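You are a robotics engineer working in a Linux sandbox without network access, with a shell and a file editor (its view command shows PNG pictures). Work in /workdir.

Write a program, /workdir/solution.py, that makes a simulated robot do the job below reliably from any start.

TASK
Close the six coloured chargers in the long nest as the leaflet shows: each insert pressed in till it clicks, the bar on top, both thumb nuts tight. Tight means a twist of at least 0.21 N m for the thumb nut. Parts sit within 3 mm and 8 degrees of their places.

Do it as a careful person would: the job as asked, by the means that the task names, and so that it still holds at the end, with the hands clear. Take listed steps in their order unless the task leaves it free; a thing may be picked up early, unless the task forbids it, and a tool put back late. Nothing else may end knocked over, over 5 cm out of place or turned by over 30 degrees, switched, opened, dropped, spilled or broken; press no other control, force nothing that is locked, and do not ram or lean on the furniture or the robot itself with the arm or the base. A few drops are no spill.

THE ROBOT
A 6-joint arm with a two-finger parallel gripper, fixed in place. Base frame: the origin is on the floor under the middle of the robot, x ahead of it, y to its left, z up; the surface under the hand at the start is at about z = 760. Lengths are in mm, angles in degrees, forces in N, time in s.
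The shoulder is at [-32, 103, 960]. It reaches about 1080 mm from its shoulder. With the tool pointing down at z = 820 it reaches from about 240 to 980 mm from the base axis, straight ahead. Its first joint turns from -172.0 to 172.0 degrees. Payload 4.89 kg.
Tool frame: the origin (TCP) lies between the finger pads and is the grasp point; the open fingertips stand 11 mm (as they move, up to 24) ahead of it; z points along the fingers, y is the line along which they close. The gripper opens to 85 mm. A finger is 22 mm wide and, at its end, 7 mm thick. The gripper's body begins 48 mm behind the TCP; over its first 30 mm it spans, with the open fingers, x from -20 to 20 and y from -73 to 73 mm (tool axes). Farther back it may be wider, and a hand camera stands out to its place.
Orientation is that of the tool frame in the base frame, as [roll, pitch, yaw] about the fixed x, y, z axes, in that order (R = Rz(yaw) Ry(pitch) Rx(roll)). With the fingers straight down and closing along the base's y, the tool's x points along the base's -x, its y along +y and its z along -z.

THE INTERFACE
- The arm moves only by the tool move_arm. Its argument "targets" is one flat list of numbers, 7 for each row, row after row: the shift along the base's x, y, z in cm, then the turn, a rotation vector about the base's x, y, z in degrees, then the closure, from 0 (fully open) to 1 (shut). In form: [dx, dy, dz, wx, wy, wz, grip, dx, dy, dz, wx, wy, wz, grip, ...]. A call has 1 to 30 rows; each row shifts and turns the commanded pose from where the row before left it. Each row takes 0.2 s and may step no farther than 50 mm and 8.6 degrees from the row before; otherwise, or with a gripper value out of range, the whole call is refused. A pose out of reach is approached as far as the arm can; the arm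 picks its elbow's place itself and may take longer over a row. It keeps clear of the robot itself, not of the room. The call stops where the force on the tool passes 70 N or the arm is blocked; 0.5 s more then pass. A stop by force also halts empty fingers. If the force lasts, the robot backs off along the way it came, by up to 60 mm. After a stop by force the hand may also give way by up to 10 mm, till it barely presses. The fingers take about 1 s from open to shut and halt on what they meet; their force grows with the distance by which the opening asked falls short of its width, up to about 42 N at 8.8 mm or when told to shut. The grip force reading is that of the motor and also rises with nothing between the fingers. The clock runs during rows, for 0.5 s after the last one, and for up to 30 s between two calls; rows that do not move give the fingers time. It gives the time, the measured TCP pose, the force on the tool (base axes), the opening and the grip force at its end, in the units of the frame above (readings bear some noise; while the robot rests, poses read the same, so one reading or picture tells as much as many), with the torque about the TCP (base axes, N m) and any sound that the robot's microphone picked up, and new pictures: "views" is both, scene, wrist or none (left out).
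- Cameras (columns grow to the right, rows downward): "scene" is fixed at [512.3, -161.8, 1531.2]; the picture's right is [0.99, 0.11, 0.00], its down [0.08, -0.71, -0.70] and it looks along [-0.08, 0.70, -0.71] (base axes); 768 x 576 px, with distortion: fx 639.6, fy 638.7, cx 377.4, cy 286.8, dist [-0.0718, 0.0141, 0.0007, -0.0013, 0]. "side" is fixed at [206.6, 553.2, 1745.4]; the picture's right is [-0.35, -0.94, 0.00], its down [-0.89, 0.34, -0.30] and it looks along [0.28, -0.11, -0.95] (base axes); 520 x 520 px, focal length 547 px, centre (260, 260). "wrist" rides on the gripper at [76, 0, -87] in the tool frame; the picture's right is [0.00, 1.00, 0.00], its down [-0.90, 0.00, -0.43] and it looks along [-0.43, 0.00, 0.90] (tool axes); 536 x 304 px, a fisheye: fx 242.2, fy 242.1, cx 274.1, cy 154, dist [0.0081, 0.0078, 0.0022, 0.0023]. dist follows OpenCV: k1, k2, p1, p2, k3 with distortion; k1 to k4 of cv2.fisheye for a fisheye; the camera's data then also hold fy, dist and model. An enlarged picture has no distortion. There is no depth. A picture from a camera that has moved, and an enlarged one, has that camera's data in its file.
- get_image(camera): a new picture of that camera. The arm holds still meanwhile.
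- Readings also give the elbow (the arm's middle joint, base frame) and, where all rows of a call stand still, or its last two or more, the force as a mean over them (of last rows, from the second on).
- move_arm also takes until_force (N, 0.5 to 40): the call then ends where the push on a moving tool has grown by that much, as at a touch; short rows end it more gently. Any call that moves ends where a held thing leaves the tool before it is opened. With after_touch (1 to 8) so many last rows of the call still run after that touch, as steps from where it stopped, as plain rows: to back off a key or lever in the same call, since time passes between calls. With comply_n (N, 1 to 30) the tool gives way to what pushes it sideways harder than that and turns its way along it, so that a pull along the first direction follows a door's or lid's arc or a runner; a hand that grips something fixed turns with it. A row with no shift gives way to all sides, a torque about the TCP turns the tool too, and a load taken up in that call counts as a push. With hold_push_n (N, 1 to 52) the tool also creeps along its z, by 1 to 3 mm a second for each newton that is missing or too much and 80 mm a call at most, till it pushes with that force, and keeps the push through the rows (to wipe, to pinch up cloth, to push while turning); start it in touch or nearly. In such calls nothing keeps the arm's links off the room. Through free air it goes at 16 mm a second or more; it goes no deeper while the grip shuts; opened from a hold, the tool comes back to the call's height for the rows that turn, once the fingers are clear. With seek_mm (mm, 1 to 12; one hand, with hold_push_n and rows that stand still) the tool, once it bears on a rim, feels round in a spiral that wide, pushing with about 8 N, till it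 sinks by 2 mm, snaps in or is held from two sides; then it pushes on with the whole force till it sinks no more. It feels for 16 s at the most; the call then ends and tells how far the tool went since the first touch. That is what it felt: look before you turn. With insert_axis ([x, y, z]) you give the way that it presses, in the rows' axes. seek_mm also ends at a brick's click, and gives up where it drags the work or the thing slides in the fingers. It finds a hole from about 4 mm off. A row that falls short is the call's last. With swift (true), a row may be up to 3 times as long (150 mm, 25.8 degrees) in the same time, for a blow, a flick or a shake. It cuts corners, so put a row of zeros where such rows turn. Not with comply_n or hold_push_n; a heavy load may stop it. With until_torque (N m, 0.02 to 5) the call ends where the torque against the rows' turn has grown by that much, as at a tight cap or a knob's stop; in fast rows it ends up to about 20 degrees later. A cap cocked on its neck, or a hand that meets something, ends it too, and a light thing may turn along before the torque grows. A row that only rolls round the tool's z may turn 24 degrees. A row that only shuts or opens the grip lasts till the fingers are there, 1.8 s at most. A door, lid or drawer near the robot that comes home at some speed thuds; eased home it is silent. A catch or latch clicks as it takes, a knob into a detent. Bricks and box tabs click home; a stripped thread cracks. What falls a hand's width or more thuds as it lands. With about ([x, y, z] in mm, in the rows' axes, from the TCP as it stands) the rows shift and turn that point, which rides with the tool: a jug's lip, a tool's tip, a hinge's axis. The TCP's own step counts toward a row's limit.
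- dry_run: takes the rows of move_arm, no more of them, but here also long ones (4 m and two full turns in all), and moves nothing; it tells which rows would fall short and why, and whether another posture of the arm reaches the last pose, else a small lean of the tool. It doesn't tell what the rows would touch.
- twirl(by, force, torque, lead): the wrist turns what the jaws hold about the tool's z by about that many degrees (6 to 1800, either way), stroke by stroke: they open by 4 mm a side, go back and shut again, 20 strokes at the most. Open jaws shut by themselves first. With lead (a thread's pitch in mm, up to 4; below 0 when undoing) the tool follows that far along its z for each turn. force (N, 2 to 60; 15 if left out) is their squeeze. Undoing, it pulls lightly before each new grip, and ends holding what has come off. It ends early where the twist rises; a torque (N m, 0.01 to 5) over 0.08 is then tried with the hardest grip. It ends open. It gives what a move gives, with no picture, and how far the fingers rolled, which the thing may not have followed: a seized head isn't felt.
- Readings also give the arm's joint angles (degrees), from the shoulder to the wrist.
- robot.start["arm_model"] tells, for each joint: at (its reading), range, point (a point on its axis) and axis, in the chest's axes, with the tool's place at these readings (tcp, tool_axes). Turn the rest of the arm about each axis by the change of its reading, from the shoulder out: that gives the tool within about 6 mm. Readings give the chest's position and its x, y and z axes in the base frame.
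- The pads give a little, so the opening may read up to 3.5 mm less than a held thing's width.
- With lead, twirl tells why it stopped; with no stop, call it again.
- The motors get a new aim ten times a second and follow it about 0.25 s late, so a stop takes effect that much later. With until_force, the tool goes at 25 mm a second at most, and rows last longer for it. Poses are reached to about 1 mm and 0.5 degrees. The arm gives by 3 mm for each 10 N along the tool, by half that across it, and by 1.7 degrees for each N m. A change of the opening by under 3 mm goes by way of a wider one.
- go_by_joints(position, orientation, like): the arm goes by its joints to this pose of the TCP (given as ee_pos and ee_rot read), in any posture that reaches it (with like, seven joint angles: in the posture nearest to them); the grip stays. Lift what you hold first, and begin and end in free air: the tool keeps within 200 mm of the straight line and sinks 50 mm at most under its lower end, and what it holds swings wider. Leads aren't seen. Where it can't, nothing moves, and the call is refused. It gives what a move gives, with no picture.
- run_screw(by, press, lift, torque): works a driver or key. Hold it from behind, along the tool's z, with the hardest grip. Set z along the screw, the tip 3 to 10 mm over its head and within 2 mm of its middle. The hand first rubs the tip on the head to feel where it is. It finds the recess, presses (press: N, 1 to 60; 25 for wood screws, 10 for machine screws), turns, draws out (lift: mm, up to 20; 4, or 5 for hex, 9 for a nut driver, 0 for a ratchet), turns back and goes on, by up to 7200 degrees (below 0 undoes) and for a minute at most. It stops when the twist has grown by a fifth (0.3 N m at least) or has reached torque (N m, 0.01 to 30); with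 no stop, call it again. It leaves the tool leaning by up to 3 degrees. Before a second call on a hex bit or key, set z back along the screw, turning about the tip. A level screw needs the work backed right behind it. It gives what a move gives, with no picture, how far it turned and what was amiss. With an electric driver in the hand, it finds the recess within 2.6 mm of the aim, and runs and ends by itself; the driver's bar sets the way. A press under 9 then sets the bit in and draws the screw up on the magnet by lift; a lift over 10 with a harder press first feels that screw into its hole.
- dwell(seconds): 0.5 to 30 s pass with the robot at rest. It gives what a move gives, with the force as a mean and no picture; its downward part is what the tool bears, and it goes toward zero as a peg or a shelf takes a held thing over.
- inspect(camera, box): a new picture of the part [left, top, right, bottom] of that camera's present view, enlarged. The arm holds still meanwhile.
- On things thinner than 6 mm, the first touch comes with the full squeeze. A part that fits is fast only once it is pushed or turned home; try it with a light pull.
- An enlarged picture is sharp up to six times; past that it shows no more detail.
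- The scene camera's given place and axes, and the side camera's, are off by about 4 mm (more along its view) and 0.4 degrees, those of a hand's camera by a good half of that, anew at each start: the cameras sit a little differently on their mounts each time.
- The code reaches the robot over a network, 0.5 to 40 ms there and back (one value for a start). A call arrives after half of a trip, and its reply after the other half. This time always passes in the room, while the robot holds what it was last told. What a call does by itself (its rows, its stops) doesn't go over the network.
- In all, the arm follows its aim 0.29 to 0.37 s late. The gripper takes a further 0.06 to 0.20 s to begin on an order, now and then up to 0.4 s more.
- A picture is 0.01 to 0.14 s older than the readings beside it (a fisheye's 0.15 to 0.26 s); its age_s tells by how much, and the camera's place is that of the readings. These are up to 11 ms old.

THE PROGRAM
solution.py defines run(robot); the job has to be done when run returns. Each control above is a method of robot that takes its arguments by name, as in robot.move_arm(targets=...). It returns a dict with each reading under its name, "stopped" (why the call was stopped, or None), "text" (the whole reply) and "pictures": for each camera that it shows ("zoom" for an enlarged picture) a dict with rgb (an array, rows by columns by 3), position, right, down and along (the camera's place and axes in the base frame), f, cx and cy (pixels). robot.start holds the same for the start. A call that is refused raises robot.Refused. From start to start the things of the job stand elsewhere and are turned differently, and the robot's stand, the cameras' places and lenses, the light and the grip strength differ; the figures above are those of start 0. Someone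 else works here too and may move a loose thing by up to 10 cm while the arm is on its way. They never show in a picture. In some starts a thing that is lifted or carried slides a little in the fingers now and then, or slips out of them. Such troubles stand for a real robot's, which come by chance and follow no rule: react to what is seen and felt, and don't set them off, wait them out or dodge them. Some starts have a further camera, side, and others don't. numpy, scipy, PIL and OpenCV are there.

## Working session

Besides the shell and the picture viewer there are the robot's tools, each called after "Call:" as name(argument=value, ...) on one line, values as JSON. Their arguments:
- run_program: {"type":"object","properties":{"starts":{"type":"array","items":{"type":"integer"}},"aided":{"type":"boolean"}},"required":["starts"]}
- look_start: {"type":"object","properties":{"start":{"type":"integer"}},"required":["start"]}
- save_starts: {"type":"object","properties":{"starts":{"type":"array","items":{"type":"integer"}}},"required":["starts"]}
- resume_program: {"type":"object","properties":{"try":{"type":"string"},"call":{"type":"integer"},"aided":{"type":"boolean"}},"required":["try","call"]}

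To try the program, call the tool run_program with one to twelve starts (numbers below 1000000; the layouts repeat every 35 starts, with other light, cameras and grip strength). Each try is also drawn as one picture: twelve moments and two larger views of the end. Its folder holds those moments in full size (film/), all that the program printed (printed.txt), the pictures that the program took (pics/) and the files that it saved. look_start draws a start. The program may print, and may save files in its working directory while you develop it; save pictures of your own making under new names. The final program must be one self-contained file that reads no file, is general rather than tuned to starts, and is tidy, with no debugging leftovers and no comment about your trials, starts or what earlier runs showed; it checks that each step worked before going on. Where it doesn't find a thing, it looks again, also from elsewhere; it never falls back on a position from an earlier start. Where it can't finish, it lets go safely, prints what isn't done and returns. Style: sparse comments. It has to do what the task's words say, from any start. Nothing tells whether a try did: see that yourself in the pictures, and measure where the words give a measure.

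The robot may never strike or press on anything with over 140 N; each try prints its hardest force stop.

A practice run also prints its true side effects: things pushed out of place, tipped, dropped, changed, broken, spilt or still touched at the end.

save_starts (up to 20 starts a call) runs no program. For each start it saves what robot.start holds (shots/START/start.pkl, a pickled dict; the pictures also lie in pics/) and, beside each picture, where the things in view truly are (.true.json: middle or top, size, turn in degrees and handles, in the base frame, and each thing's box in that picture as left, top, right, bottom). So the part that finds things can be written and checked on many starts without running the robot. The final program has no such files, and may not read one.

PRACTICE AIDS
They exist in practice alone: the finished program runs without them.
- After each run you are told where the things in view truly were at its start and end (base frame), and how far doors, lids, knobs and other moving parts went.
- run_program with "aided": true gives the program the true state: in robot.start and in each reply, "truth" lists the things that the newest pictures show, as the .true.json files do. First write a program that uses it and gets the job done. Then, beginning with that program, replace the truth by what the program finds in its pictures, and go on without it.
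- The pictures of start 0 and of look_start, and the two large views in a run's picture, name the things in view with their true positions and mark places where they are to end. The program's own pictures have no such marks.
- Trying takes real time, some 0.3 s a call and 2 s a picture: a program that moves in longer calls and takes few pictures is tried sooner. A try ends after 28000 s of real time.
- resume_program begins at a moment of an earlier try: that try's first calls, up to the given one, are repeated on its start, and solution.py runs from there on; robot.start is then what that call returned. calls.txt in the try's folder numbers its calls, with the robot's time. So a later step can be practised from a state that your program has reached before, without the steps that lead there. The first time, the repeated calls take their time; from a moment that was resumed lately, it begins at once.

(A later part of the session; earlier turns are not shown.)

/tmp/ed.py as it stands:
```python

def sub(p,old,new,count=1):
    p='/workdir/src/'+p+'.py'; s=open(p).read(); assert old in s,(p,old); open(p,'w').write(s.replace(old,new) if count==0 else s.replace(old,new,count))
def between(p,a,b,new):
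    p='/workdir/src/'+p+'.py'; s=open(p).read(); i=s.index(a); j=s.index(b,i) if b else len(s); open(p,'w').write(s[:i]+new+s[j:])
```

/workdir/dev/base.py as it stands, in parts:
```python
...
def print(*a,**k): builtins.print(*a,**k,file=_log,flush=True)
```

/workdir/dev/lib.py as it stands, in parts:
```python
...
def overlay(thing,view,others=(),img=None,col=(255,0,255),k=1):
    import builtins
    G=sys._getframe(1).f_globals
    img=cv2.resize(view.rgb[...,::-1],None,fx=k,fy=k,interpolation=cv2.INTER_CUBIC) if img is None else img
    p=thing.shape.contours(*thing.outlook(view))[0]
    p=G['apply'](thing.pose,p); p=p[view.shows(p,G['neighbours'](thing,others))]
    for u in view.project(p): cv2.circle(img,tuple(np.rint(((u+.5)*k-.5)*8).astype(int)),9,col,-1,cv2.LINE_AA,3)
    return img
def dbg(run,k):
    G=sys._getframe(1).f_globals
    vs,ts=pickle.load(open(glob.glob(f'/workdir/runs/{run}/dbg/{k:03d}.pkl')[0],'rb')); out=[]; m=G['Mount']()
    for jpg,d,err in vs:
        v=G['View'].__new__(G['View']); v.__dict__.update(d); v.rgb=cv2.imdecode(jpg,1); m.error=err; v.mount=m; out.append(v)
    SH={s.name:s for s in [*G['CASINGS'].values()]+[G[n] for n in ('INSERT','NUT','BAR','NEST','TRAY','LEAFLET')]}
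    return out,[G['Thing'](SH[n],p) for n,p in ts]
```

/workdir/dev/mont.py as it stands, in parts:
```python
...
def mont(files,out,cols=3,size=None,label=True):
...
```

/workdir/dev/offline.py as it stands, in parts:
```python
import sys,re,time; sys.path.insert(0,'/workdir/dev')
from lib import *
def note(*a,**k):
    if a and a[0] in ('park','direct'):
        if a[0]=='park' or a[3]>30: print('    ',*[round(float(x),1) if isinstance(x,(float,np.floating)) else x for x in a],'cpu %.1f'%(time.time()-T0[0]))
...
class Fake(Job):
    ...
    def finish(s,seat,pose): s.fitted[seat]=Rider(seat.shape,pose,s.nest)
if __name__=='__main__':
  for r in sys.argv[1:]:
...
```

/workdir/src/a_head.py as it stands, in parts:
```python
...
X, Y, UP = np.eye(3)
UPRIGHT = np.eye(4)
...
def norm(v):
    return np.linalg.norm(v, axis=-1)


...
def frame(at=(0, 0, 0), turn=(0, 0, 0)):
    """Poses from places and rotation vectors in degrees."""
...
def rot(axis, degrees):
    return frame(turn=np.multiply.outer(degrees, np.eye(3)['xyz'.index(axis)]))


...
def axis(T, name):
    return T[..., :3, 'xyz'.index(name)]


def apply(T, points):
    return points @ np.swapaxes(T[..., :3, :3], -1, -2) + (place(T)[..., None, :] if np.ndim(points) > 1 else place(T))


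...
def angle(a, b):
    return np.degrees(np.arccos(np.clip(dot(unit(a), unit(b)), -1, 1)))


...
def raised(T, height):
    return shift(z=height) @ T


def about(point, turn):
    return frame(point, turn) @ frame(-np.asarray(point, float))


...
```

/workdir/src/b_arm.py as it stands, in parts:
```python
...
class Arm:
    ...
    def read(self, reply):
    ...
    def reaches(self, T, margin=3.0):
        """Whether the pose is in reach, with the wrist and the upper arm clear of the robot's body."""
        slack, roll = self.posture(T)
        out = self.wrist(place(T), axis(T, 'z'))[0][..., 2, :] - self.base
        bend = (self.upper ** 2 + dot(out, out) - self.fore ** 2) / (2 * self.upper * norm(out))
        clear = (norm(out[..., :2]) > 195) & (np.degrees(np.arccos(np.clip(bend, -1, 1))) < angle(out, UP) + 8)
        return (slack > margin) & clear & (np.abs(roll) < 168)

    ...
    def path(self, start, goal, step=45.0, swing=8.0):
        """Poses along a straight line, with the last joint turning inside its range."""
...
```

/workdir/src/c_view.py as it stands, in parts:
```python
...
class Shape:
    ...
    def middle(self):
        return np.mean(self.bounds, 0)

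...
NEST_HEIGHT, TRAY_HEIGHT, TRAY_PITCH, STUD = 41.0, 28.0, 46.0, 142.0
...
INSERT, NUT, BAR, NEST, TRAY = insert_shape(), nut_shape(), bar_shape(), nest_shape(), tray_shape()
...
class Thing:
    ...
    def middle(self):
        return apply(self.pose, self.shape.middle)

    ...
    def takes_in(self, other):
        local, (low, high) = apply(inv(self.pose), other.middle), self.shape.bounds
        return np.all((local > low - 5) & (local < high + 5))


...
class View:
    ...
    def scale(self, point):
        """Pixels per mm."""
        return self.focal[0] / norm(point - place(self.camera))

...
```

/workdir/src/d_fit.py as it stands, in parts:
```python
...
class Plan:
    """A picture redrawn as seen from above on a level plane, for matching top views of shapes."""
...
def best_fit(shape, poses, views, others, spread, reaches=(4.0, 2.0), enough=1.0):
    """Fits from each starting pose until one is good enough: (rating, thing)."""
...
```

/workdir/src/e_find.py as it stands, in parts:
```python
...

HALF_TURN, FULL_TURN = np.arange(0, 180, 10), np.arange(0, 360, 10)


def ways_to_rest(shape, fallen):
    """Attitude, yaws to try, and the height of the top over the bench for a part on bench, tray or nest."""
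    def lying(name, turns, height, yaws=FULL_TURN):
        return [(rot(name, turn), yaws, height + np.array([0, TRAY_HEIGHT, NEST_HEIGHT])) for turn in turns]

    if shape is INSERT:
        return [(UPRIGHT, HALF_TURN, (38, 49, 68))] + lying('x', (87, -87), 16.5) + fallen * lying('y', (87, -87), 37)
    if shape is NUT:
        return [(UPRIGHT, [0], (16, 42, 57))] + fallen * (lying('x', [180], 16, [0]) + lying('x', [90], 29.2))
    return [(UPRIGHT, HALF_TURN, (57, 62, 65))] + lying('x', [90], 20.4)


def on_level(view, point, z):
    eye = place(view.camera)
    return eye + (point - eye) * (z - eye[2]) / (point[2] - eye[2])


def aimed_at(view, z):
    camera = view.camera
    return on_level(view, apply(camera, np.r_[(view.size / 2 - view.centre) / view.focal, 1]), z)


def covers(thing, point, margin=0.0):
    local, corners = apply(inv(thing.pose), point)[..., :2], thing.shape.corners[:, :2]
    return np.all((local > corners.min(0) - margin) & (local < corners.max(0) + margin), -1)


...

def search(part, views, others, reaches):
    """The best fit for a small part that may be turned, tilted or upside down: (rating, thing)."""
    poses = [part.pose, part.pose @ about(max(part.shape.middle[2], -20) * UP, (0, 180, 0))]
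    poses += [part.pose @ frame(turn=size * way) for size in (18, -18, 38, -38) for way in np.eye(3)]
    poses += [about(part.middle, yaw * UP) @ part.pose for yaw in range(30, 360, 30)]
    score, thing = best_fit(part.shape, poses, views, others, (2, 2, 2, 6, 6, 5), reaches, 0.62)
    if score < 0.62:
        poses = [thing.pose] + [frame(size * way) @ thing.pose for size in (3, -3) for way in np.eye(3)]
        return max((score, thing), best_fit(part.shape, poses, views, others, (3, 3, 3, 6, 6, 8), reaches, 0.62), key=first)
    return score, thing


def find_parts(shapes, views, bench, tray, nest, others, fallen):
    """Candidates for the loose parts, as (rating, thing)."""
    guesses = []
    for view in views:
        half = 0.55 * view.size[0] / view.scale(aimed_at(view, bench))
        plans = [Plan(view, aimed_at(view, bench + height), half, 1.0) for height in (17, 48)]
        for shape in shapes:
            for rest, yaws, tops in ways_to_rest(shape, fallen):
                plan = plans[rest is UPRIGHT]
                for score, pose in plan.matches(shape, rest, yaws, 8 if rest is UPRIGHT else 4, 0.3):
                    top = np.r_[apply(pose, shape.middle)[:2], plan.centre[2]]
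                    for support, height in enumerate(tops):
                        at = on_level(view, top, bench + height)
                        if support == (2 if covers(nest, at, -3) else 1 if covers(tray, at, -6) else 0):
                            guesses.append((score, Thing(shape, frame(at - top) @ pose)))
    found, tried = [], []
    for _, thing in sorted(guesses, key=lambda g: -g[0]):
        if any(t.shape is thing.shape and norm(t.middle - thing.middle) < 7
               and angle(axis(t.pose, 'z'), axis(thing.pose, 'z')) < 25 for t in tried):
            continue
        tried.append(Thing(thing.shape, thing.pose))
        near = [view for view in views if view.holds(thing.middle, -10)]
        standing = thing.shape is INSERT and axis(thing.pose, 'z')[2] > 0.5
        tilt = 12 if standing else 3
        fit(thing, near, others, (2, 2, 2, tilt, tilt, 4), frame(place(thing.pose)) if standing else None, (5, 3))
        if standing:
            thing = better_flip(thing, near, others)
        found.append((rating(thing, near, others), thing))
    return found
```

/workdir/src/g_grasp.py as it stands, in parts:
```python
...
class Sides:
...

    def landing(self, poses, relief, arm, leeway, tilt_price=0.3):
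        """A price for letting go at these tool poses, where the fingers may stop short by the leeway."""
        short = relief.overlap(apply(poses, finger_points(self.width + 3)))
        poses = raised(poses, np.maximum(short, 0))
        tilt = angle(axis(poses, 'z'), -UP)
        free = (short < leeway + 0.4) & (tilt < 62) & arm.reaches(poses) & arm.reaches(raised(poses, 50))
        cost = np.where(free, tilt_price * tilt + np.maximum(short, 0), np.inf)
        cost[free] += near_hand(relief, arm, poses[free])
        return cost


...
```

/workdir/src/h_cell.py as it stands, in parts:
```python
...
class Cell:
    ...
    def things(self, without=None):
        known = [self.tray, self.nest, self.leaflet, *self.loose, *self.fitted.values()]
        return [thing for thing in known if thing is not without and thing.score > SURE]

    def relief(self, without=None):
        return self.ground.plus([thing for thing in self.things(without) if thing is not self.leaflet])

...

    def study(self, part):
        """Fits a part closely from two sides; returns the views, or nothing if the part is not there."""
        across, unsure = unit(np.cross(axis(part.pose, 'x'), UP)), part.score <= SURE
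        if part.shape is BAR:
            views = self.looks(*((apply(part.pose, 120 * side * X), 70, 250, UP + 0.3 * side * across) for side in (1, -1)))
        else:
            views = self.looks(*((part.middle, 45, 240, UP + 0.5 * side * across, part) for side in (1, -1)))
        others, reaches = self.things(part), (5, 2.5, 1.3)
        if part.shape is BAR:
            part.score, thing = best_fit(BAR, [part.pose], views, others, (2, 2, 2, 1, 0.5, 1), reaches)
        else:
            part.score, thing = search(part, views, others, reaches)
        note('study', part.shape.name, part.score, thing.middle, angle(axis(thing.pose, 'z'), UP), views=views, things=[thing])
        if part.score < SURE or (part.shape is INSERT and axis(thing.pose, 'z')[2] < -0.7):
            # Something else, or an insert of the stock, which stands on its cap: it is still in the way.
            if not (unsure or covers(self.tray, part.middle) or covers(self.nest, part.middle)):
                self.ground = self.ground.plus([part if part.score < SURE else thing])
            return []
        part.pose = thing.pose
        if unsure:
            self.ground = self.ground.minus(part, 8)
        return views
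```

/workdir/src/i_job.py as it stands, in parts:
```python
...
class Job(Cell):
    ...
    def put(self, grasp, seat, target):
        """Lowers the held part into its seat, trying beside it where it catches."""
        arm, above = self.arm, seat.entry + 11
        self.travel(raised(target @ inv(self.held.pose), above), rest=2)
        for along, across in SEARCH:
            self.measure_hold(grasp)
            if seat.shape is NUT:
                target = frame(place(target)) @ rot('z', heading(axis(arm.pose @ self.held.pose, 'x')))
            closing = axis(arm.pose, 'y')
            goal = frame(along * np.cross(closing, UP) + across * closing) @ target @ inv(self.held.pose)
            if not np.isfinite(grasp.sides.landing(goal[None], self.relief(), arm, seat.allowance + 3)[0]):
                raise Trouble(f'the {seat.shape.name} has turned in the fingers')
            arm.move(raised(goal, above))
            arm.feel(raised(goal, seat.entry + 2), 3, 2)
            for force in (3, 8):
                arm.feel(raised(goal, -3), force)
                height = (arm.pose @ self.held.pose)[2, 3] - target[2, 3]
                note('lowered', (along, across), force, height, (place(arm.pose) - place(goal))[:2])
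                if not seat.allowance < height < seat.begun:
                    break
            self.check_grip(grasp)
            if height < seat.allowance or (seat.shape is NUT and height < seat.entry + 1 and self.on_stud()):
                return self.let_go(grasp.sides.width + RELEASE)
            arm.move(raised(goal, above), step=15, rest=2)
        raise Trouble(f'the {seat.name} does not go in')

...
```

View /tmp/m.jpg

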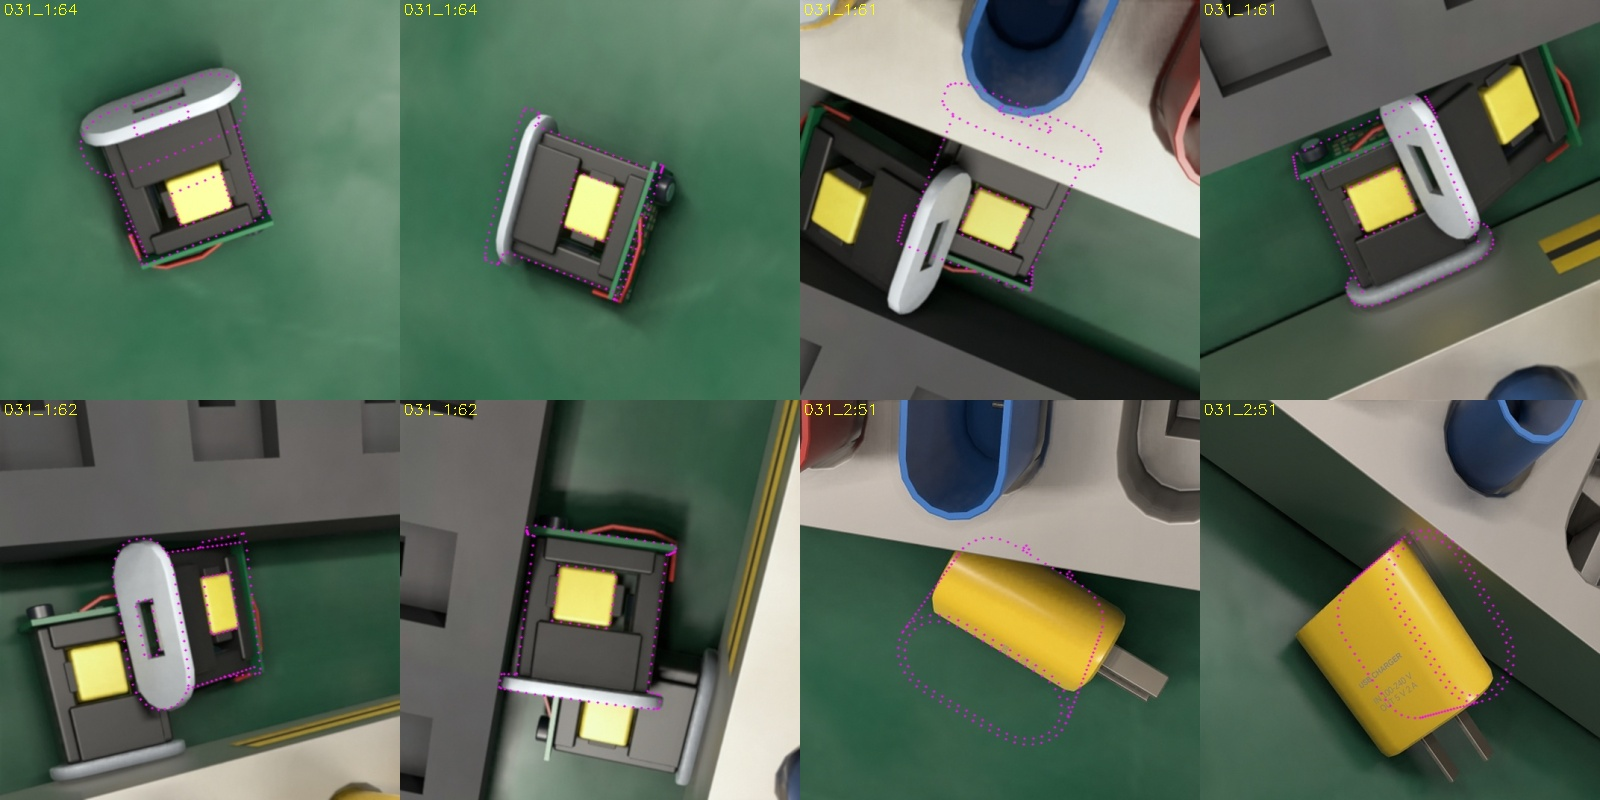

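```bash
cd /workdir && cp -r src /tmp/src_031 && python3 - <<'E'
exec(open('/tmp/ed.py').read())
# joint margin
sub('b_arm',"return (slack > margin) & clear & (np.abs(roll) < 168)","return (slack > margin) & clear & (np.abs(roll) < 171 - margin)")
sub('g_grasp','''    def landing(self, poses, relief, arm, leeway, tilt_price=0.3):''','''    def landing(self, poses, relief, arm, leeway, tilt_price=0.3, margin=5.0):''')
sub('g_grasp',"(tilt < 62) & arm.reaches(poses) & arm.reaches(raised(poses, 50))","(tilt < 67 - margin) & arm.reaches(poses, margin) & arm.reaches(raised(poses, 50), margin)")
sub('i_job',"self.relief(), arm, seat.allowance + 3)[0])","self.relief(), arm, seat.allowance + 3, margin=0)[0])")
# attitudes
between('e_find','def ways_to_rest','def on_level','''def ways_to_rest(shape, fallen):
    """Attitude, yaws to try, and the height of the top over the bench for a part on bench, tray, nest or casings."""
    def lying(name, turns, height, yaws=FULL_TURN):
        supports = [0, TRAY_HEIGHT, NEST_HEIGHT] + fallen * [NEST_HEIGHT + 25]
        return [(rot(name, turn), yaws, np.add(height, supports)) for turn in turns]

    if shape is INSERT:
        return [(UPRIGHT, HALF_TURN, (38, 49, 68))] + lying('x', (87, -87), 16.5) + fallen * lying('y', (87, -87), 37)
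    if shape is NUT:
        return ([(UPRIGHT, [0], (16, 42, 57, 97)[:3 + fallen])]
                + fallen * (lying('x', [180], 16, [0]) + lying('x', [90], 29.2)))
    return ([(UPRIGHT, HALF_TURN, (57, 62, 65))] + lying('x', [90], 20.4)
            + fallen * (lying('y', [90], 38) + lying('x', [180], 57, HALF_TURN)))


''')
between('e_find','def search(','    found, tried = [], []','''def find_parts(shapes, views, bench, tray, nest, others, fallen):
    """Candidates for the loose parts, as (rating, thing)."""
    guesses = []
    for view in views:
        half = 0.55 * view.size[0] / view.scale(aimed_at(view, bench))
        plans = [Plan(view, aimed_at(view, bench + level), half, 1.0) for level in LEVELS]
        for shape in shapes:
            for rest, yaws, tops in ways_to_rest(shape, fallen):
                nearest = np.abs(np.subtract.outer(tops, LEVELS)).argmin(1)
                matches = {k: plans[k].matches(shape, rest, yaws, 8 if rest is UPRIGHT else 4, 0.3) for k in set(nearest)}
                for support, (height, k) in enumerate(zip(tops, nearest)):
                    for score, pose in matches[k]:
                        top = np.r_[apply(pose, shape.middle)[:2], bench + LEVELS[k]]
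                        at = on_level(view, top, bench + height)
                        if min(support, 2) == (2 if covers(nest, at, -3) else 1 if covers(tray, at, -6) else 0):
                            guesses.append((score, Thing(shape, frame(at - top) @ pose)))
''')
sub('e_find',"HALF_TURN, FULL_TURN = np.arange(0, 180, 10), np.arange(0, 360, 10)\n","HALF_TURN, FULL_TURN = np.arange(0, 180, 10), np.arange(0, 360, 10)\nLEVELS = (17, 50, 88)\n")
sub('e_find',"""and angle(axis(t.pose, 'z'), axis(thing.pose, 'z')) < 25 for t in tried):""","""and angle(axis(t.pose, 'z'), axis(thing.pose, 'z')) < 25
               and abs(t.pose[2, 1] - thing.pose[2, 1]) < 0.5 for t in tried):""")
between('h_cell',"        others, reaches = self.things(part), (5, 2.5, 1.3)","        note('study'","""        part.score, thing = self.search(part, views)
""")
sub('h_cell',"    def study(self, part):",'''    def search(self, part, views):
        """The best fit near a part that may lie otherwise than was thought: (rating, thing)."""
        others, reaches, good = self.things(part), (5, 2.5, 1.3), 0.62
        if part.shape is BAR:
            return best_fit(BAR, [part.pose], views, others, (2, 2, 2, 1, 0.5, 1), reaches)

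        def better(best, poses):
            if best[0] > good:
                return best
            return max(best, best_fit(part.shape, poses, views, others, (2, 2, 2, 6, 6, 5), reaches, good), key=first)

        tilts = frame(turn=np.concatenate([size * np.eye(3) for size in (18, -18, 38, -38)]))
        over = about(max(part.shape.middle[2], -20) * UP, (0, 180, 0))
        best = better((-1.0, None), part.pose @ np.array([UPRIGHT, over, *tilts]))
        if best[0] < 0.5:
            found = find_parts([part.shape], views, self.bench, self.tray, self.nest, others, True)
            poses = [thing.pose for _, thing in sorted(found, key=first, reverse=True) if norm(thing.middle - part.middle) < 35
                     and not any(other.shape is part.shape and other.takes_in(thing) for other in others)]
            best = better(best, poses[:6])
            best = better(best, [*frame(np.r_[3 * np.eye(3), -3 * np.eye(3)]) @ best[1].pose, *best[1].pose @ tilts])
        return best

    def study(self, part):''')
E
cat > /tmp/n7.py <<'E'
import sys; sys.path.insert(0,'/workdir/dev'); A=sys.argv[1:]; sys.argv=sys.argv[:1]
exec(open('/workdir/dev/offline.py').read().split("if __name__")[0])
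ims=[]
for a in A:
    r,ks=a.split(':'); r=r.replace('_','_start'); j=Fake(r); L=open(f'/workdir/runs/{r}/log.txt').read()
    for k in ks.split(','):
        m=re.search(r'\[%03d\] study ([a-z ]+) ([\d.]+).*truth ([a-z ]+) \[(.*)\] yaw (\S+) tilt (\d+)'%int(k),L)
        vs,ts=dbg(r,int(k)); true=ts[0].middle-np.array(m[4].split(),float); t0=time.time()
        s,t=j.search(ts[0],vs)
        print(r,k,m[1],'/',m[3],m[6],'old',m[2],'new %.2f'%(s),t.middle-true,round(angle(axis(t.pose,'z'),UP)),round(time.time()-t0,1),flush=True)
        ims+=[cv2.resize(overlay(t,v),(300,300)) for v in vs]
mont(ims,'/tmp/m.jpg',6)
E
python3 /tmp/n7.py 031_6:29,30,36,37,43,47 031_2:51,36,104 031_1:64,60 027_2:6,10,11 027_7:6,17,10 027_11:41
```

```text
031_start6 29 red casing / red casing 90 old 0.27 new 0.72 [-0.09 -0.41 -1.28] 90 2.9
031_start6 30 blue casing / blue casing 41 old 0.48 new 0.71 [-0.49 -0.24 -0.66] 41 0.2
031_start6 36 red casing / red casing 90 old 0.21 new 0.48 [ 0.19 -0.32 -0.29] 90 3.2
031_start6 37 blue casing / blue casing 42 old 0.27 new 0.29 [ 11.65  10.93 -16.74] 101 3.0
031_start6 43 red casing / red casing 90 old 0.19 new 0.49 [ 0.16 -0.6   0.01] 90 3.2
031_start6 47 red casing / red casing 90 old 0.3 new 0.50 [ 0.26 -0.56 -0.34] 91 3.2
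031_start2 51 yellow casing / yellow casing 90 old 0.14 new 0.49 [-0.36 16.99 -1.18] 90 3.7
031_start2 36 red casing / closing nest 0 old 0.26 new 0.29 [-13.53   0.77  -9.21] 24 4.3
031_start2 104 insert / thumb nut 0 old 0.13 new 0.13 [117.41 -71.76 -19.19] 9 5.9
031_start1 64 insert / power insert 87 old 0.34 new 0.50 [-0.25  0.53  0.72] 75 1.7
031_start1 60 insert / thumb nut 0 old 0.2 new 0.52 [151.21 174.96 -14.13] 18 4.6
027_start2 6 thumb nut / thumb nut 90 old 0.23 new 0.63 [-0.16  0.47 -1.15] 90 0.6
027_start2 10 thumb nut / yellow casing 0 old 0.24 new 0.31 [-2.47  6.58 10.59] 72 3.4
027_start2 11 thumb nut / yellow casing 0 old 0.22 new 0.36 [-2.2   8.52  4.85] 79 3.8
027_start7 6 thumb nut / thumb nut 90 old 0.24 new 0.64 [-0.64  0.01 -1.28] 90 0.7
027_start7 17 thumb nut / thumb nut 90 old 0.22 new 0.64 [ 0.07  0.19 -1.09] 90 0.8
027_start7 10 thumb nut / yellow casing 0 old 0.09 new 0.20 [ 5.09  3.2  -6.47] 127 3.4
027_start11 41 thumb nut / power insert 87 old 0.25 new 0.44 [-4.14 -2.98  4.67] 58 3.3
```

View /tmp/m.jpg

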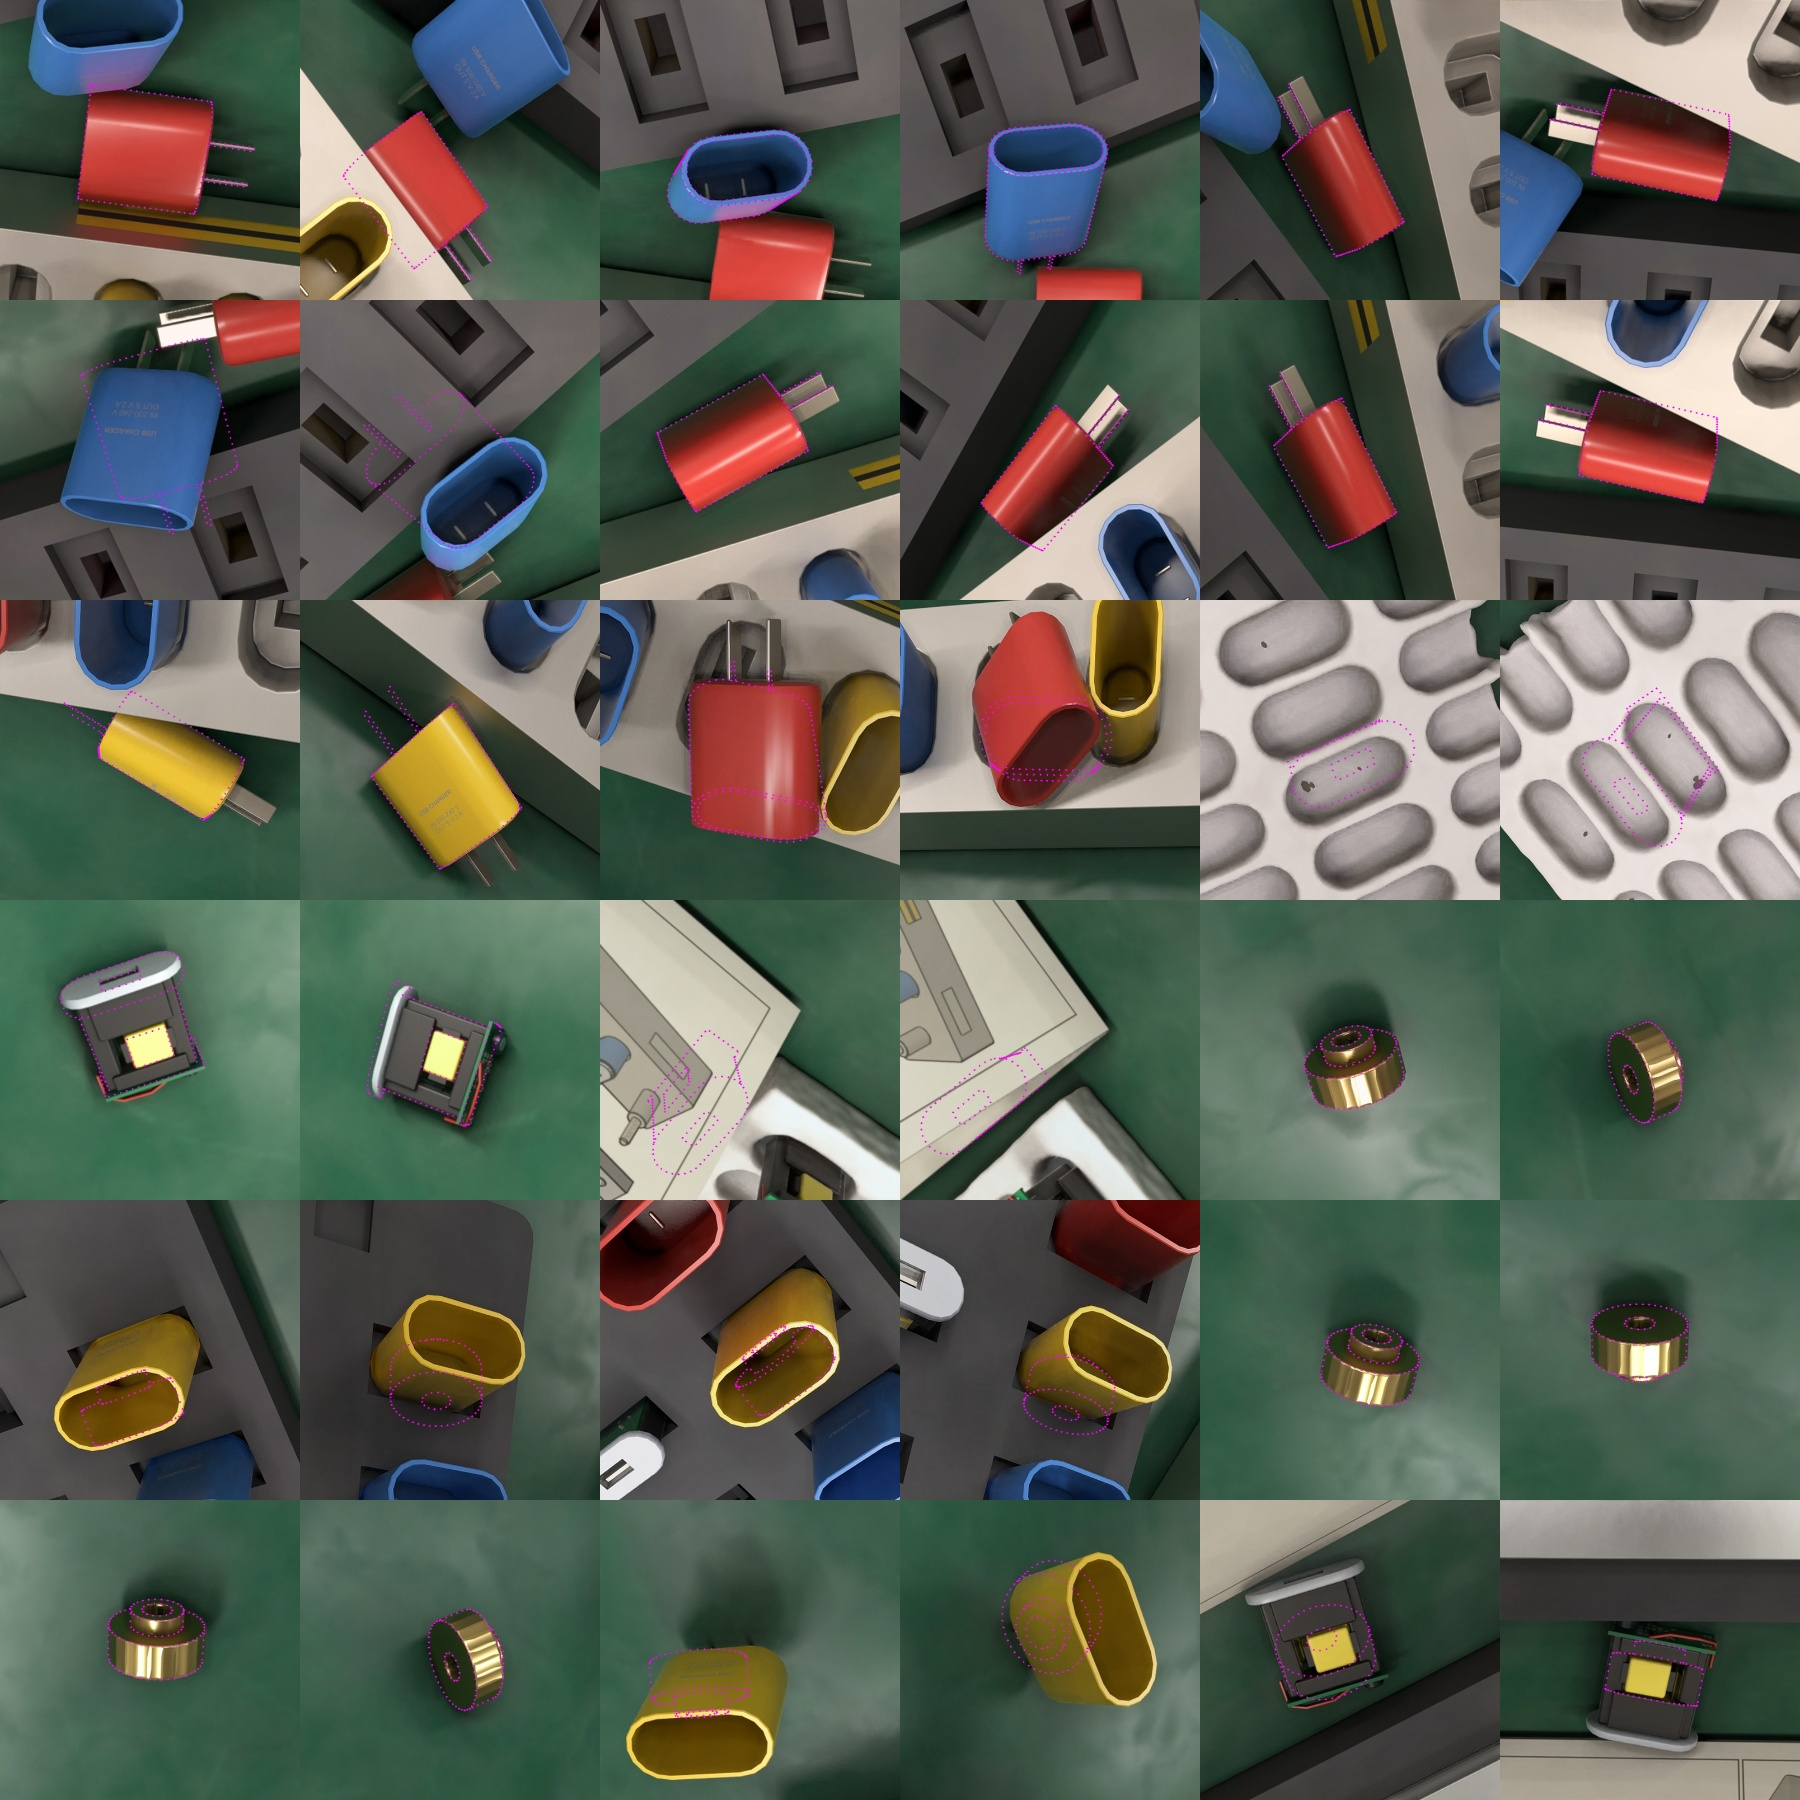

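```bash
cd /workdir && wc -l src/* && diff -r src /tmp/src_031 | head -300
```

```text
  101 src/a_head.py
  135 src/b_arm.py
  336 src/c_view.py
  196 src/d_fit.py
  108 src/e_find.py
   88 src/f_space.py
  152 src/g_grasp.py
  200 src/h_cell.py
  356 src/i_job.py
 1672 total
diff -r src/b_arm.py /tmp/src_031/b_arm.py
63c63
<         return (slack > margin) & clear & (np.abs(roll) < 171 - margin)
---
>         return (slack > margin) & clear & (np.abs(roll) < 168)
diff -r src/e_find.py /tmp/src_031/e_find.py
4d3
< LEVELS = (17, 50, 88)
8c7
<     """Attitude, yaws to try, and the height of the top over the bench for a part on bench, tray, nest or casings."""
---
>     """Attitude, yaws to try, and the height of the top over the bench for a part on bench, tray or nest."""
10,11c9
<         supports = [0, TRAY_HEIGHT, NEST_HEIGHT] + fallen * [NEST_HEIGHT + 25]
<         return [(rot(name, turn), yaws, np.add(height, supports)) for turn in turns]
---
>         return [(rot(name, turn), yaws, height + np.array([0, TRAY_HEIGHT, NEST_HEIGHT])) for turn in turns]
16,19c14,15
<         return ([(UPRIGHT, [0], (16, 42, 57, 97)[:3 + fallen])]
<                 + fallen * (lying('x', [180], 16, [0]) + lying('x', [90], 29.2)))
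<     return ([(UPRIGHT, HALF_TURN, (57, 62, 65))] + lying('x', [90], 20.4)
<             + fallen * (lying('y', [90], 38) + lying('x', [180], 57, HALF_TURN)))
---
>         return [(UPRIGHT, [0], (16, 42, 57))] + fallen * (lying('x', [180], 16, [0]) + lying('x', [90], 29.2))
>     return [(UPRIGHT, HALF_TURN, (57, 62, 65))] + lying('x', [90], 20.4)
77a74,85
> def search(part, views, others, reaches):
>     """The best fit for a small part that may be turned, tilted or upside down: (rating, thing)."""
>     poses = [part.pose, part.pose @ about(max(part.shape.middle[2], -20) * UP, (0, 180, 0))]
>     poses += [part.pose @ frame(turn=size * way) for size in (18, -18, 38, -38) for way in np.eye(3)]
>     poses += [about(part.middle, yaw * UP) @ part.pose for yaw in range(30, 360, 30)]
>     score, thing = best_fit(part.shape, poses, views, others, (2, 2, 2, 6, 6, 5), reaches, 0.62)
>     if score < 0.62:
>         poses = [thing.pose] + [frame(size * way) @ thing.pose for size in (3, -3) for way in np.eye(3)]
>         return max((score, thing), best_fit(part.shape, poses, views, others, (3, 3, 3, 6, 6, 8), reaches, 0.62), key=first)
>     return score, thing
> 
> 
83c91
<         plans = [Plan(view, aimed_at(view, bench + level), half, 1.0) for level in LEVELS]
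---
>         plans = [Plan(view, aimed_at(view, bench + height), half, 1.0) for height in (17, 48)]
86,90c94,97
<                 nearest = np.abs(np.subtract.outer(tops, LEVELS)).argmin(1)
<                 matches = {k: plans[k].matches(shape, rest, yaws, 8 if rest is UPRIGHT else 4, 0.3) for k in set(nearest)}
<                 for support, (height, k) in enumerate(zip(tops, nearest)):
<                     for score, pose in matches[k]:
<                         top = np.r_[apply(pose, shape.middle)[:2], bench + LEVELS[k]]
---
>                 plan = plans[rest is UPRIGHT]
>                 for score, pose in plan.matches(shape, rest, yaws, 8 if rest is UPRIGHT else 4, 0.3):
>                     top = np.r_[apply(pose, shape.middle)[:2], plan.centre[2]]
>                     for support, height in enumerate(tops):
92c99
<                         if min(support, 2) == (2 if covers(nest, at, -3) else 1 if covers(tray, at, -6) else 0):
---
>                         if support == (2 if covers(nest, at, -3) else 1 if covers(tray, at, -6) else 0):
97,98c104
<                and angle(axis(t.pose, 'z'), axis(thing.pose, 'z')) < 25
<                and abs(t.pose[2, 1] - thing.pose[2, 1]) < 0.5 for t in tried):
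---
>                and angle(axis(t.pose, 'z'), axis(thing.pose, 'z')) < 25 for t in tried):
diff -r src/g_grasp.py /tmp/src_031/g_grasp.py
79c79
<     def landing(self, poses, relief, arm, leeway, tilt_price=0.3, margin=5.0):
---
>     def landing(self, poses, relief, arm, leeway, tilt_price=0.3):
84c84
<         free = (short < leeway + 0.4) & (tilt < 67 - margin) & arm.reaches(poses, margin) & arm.reaches(raised(poses, 50), margin)
---
>         free = (short < leeway + 0.4) & (tilt < 62) & arm.reaches(poses) & arm.reaches(raised(poses, 50))
diff -r src/h_cell.py /tmp/src_031/h_cell.py
161,182d160
<     def search(self, part, views):
<         """The best fit near a part that may lie otherwise than was thought: (rating, thing)."""
<         others, reaches, good = self.things(part), (5, 2.5, 1.3), 0.62
<         if part.shape is BAR:
<             return best_fit(BAR, [part.pose], views, others, (2, 2, 2, 1, 0.5, 1), reaches)
< 
<         def better(best, poses):
<             if best[0] > good:
<                 return best
<             return max(best, best_fit(part.shape, poses, views, others, (2, 2, 2, 6, 6, 5), reaches, good), key=first)
< 
<         tilts = frame(turn=np.concatenate([size * np.eye(3) for size in (18, -18, 38, -38)]))
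<         over = about(max(part.shape.middle[2], -20) * UP, (0, 180, 0))
<         best = better((-1.0, None), part.pose @ np.array([UPRIGHT, over, *tilts]))
<         if best[0] < 0.5:
<             found = find_parts([part.shape], views, self.bench, self.tray, self.nest, others, True)
<             poses = [thing.pose for _, thing in sorted(found, key=first, reverse=True) if norm(thing.middle - part.middle) < 35
<                      and not any(other.shape is part.shape and other.takes_in(thing) for other in others)]
<             best = better(best, poses[:6])
<             best = better(best, [*frame(np.r_[3 * np.eye(3), -3 * np.eye(3)]) @ best[1].pose, *best[1].pose @ tilts])
<         return best
< 
190c168,172
<         part.score, thing = self.search(part, views)
---
>         others, reaches = self.things(part), (5, 2.5, 1.3)
>         if part.shape is BAR:
>             part.score, thing = best_fit(BAR, [part.pose], views, others, (2, 2, 2, 1, 0.5, 1), reaches)
>         else:
>             part.score, thing = search(part, views, others, reaches)
diff -r src/i_job.py /tmp/src_031/i_job.py
106c106
<             if not np.isfinite(grasp.sides.landing(goal[None], self.relief(), arm, seat.allowance + 3, margin=0)[0]):
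---
>             if not np.isfinite(grasp.sides.landing(goal[None], self.relief(), arm, seat.allowance + 3)[0]):
```

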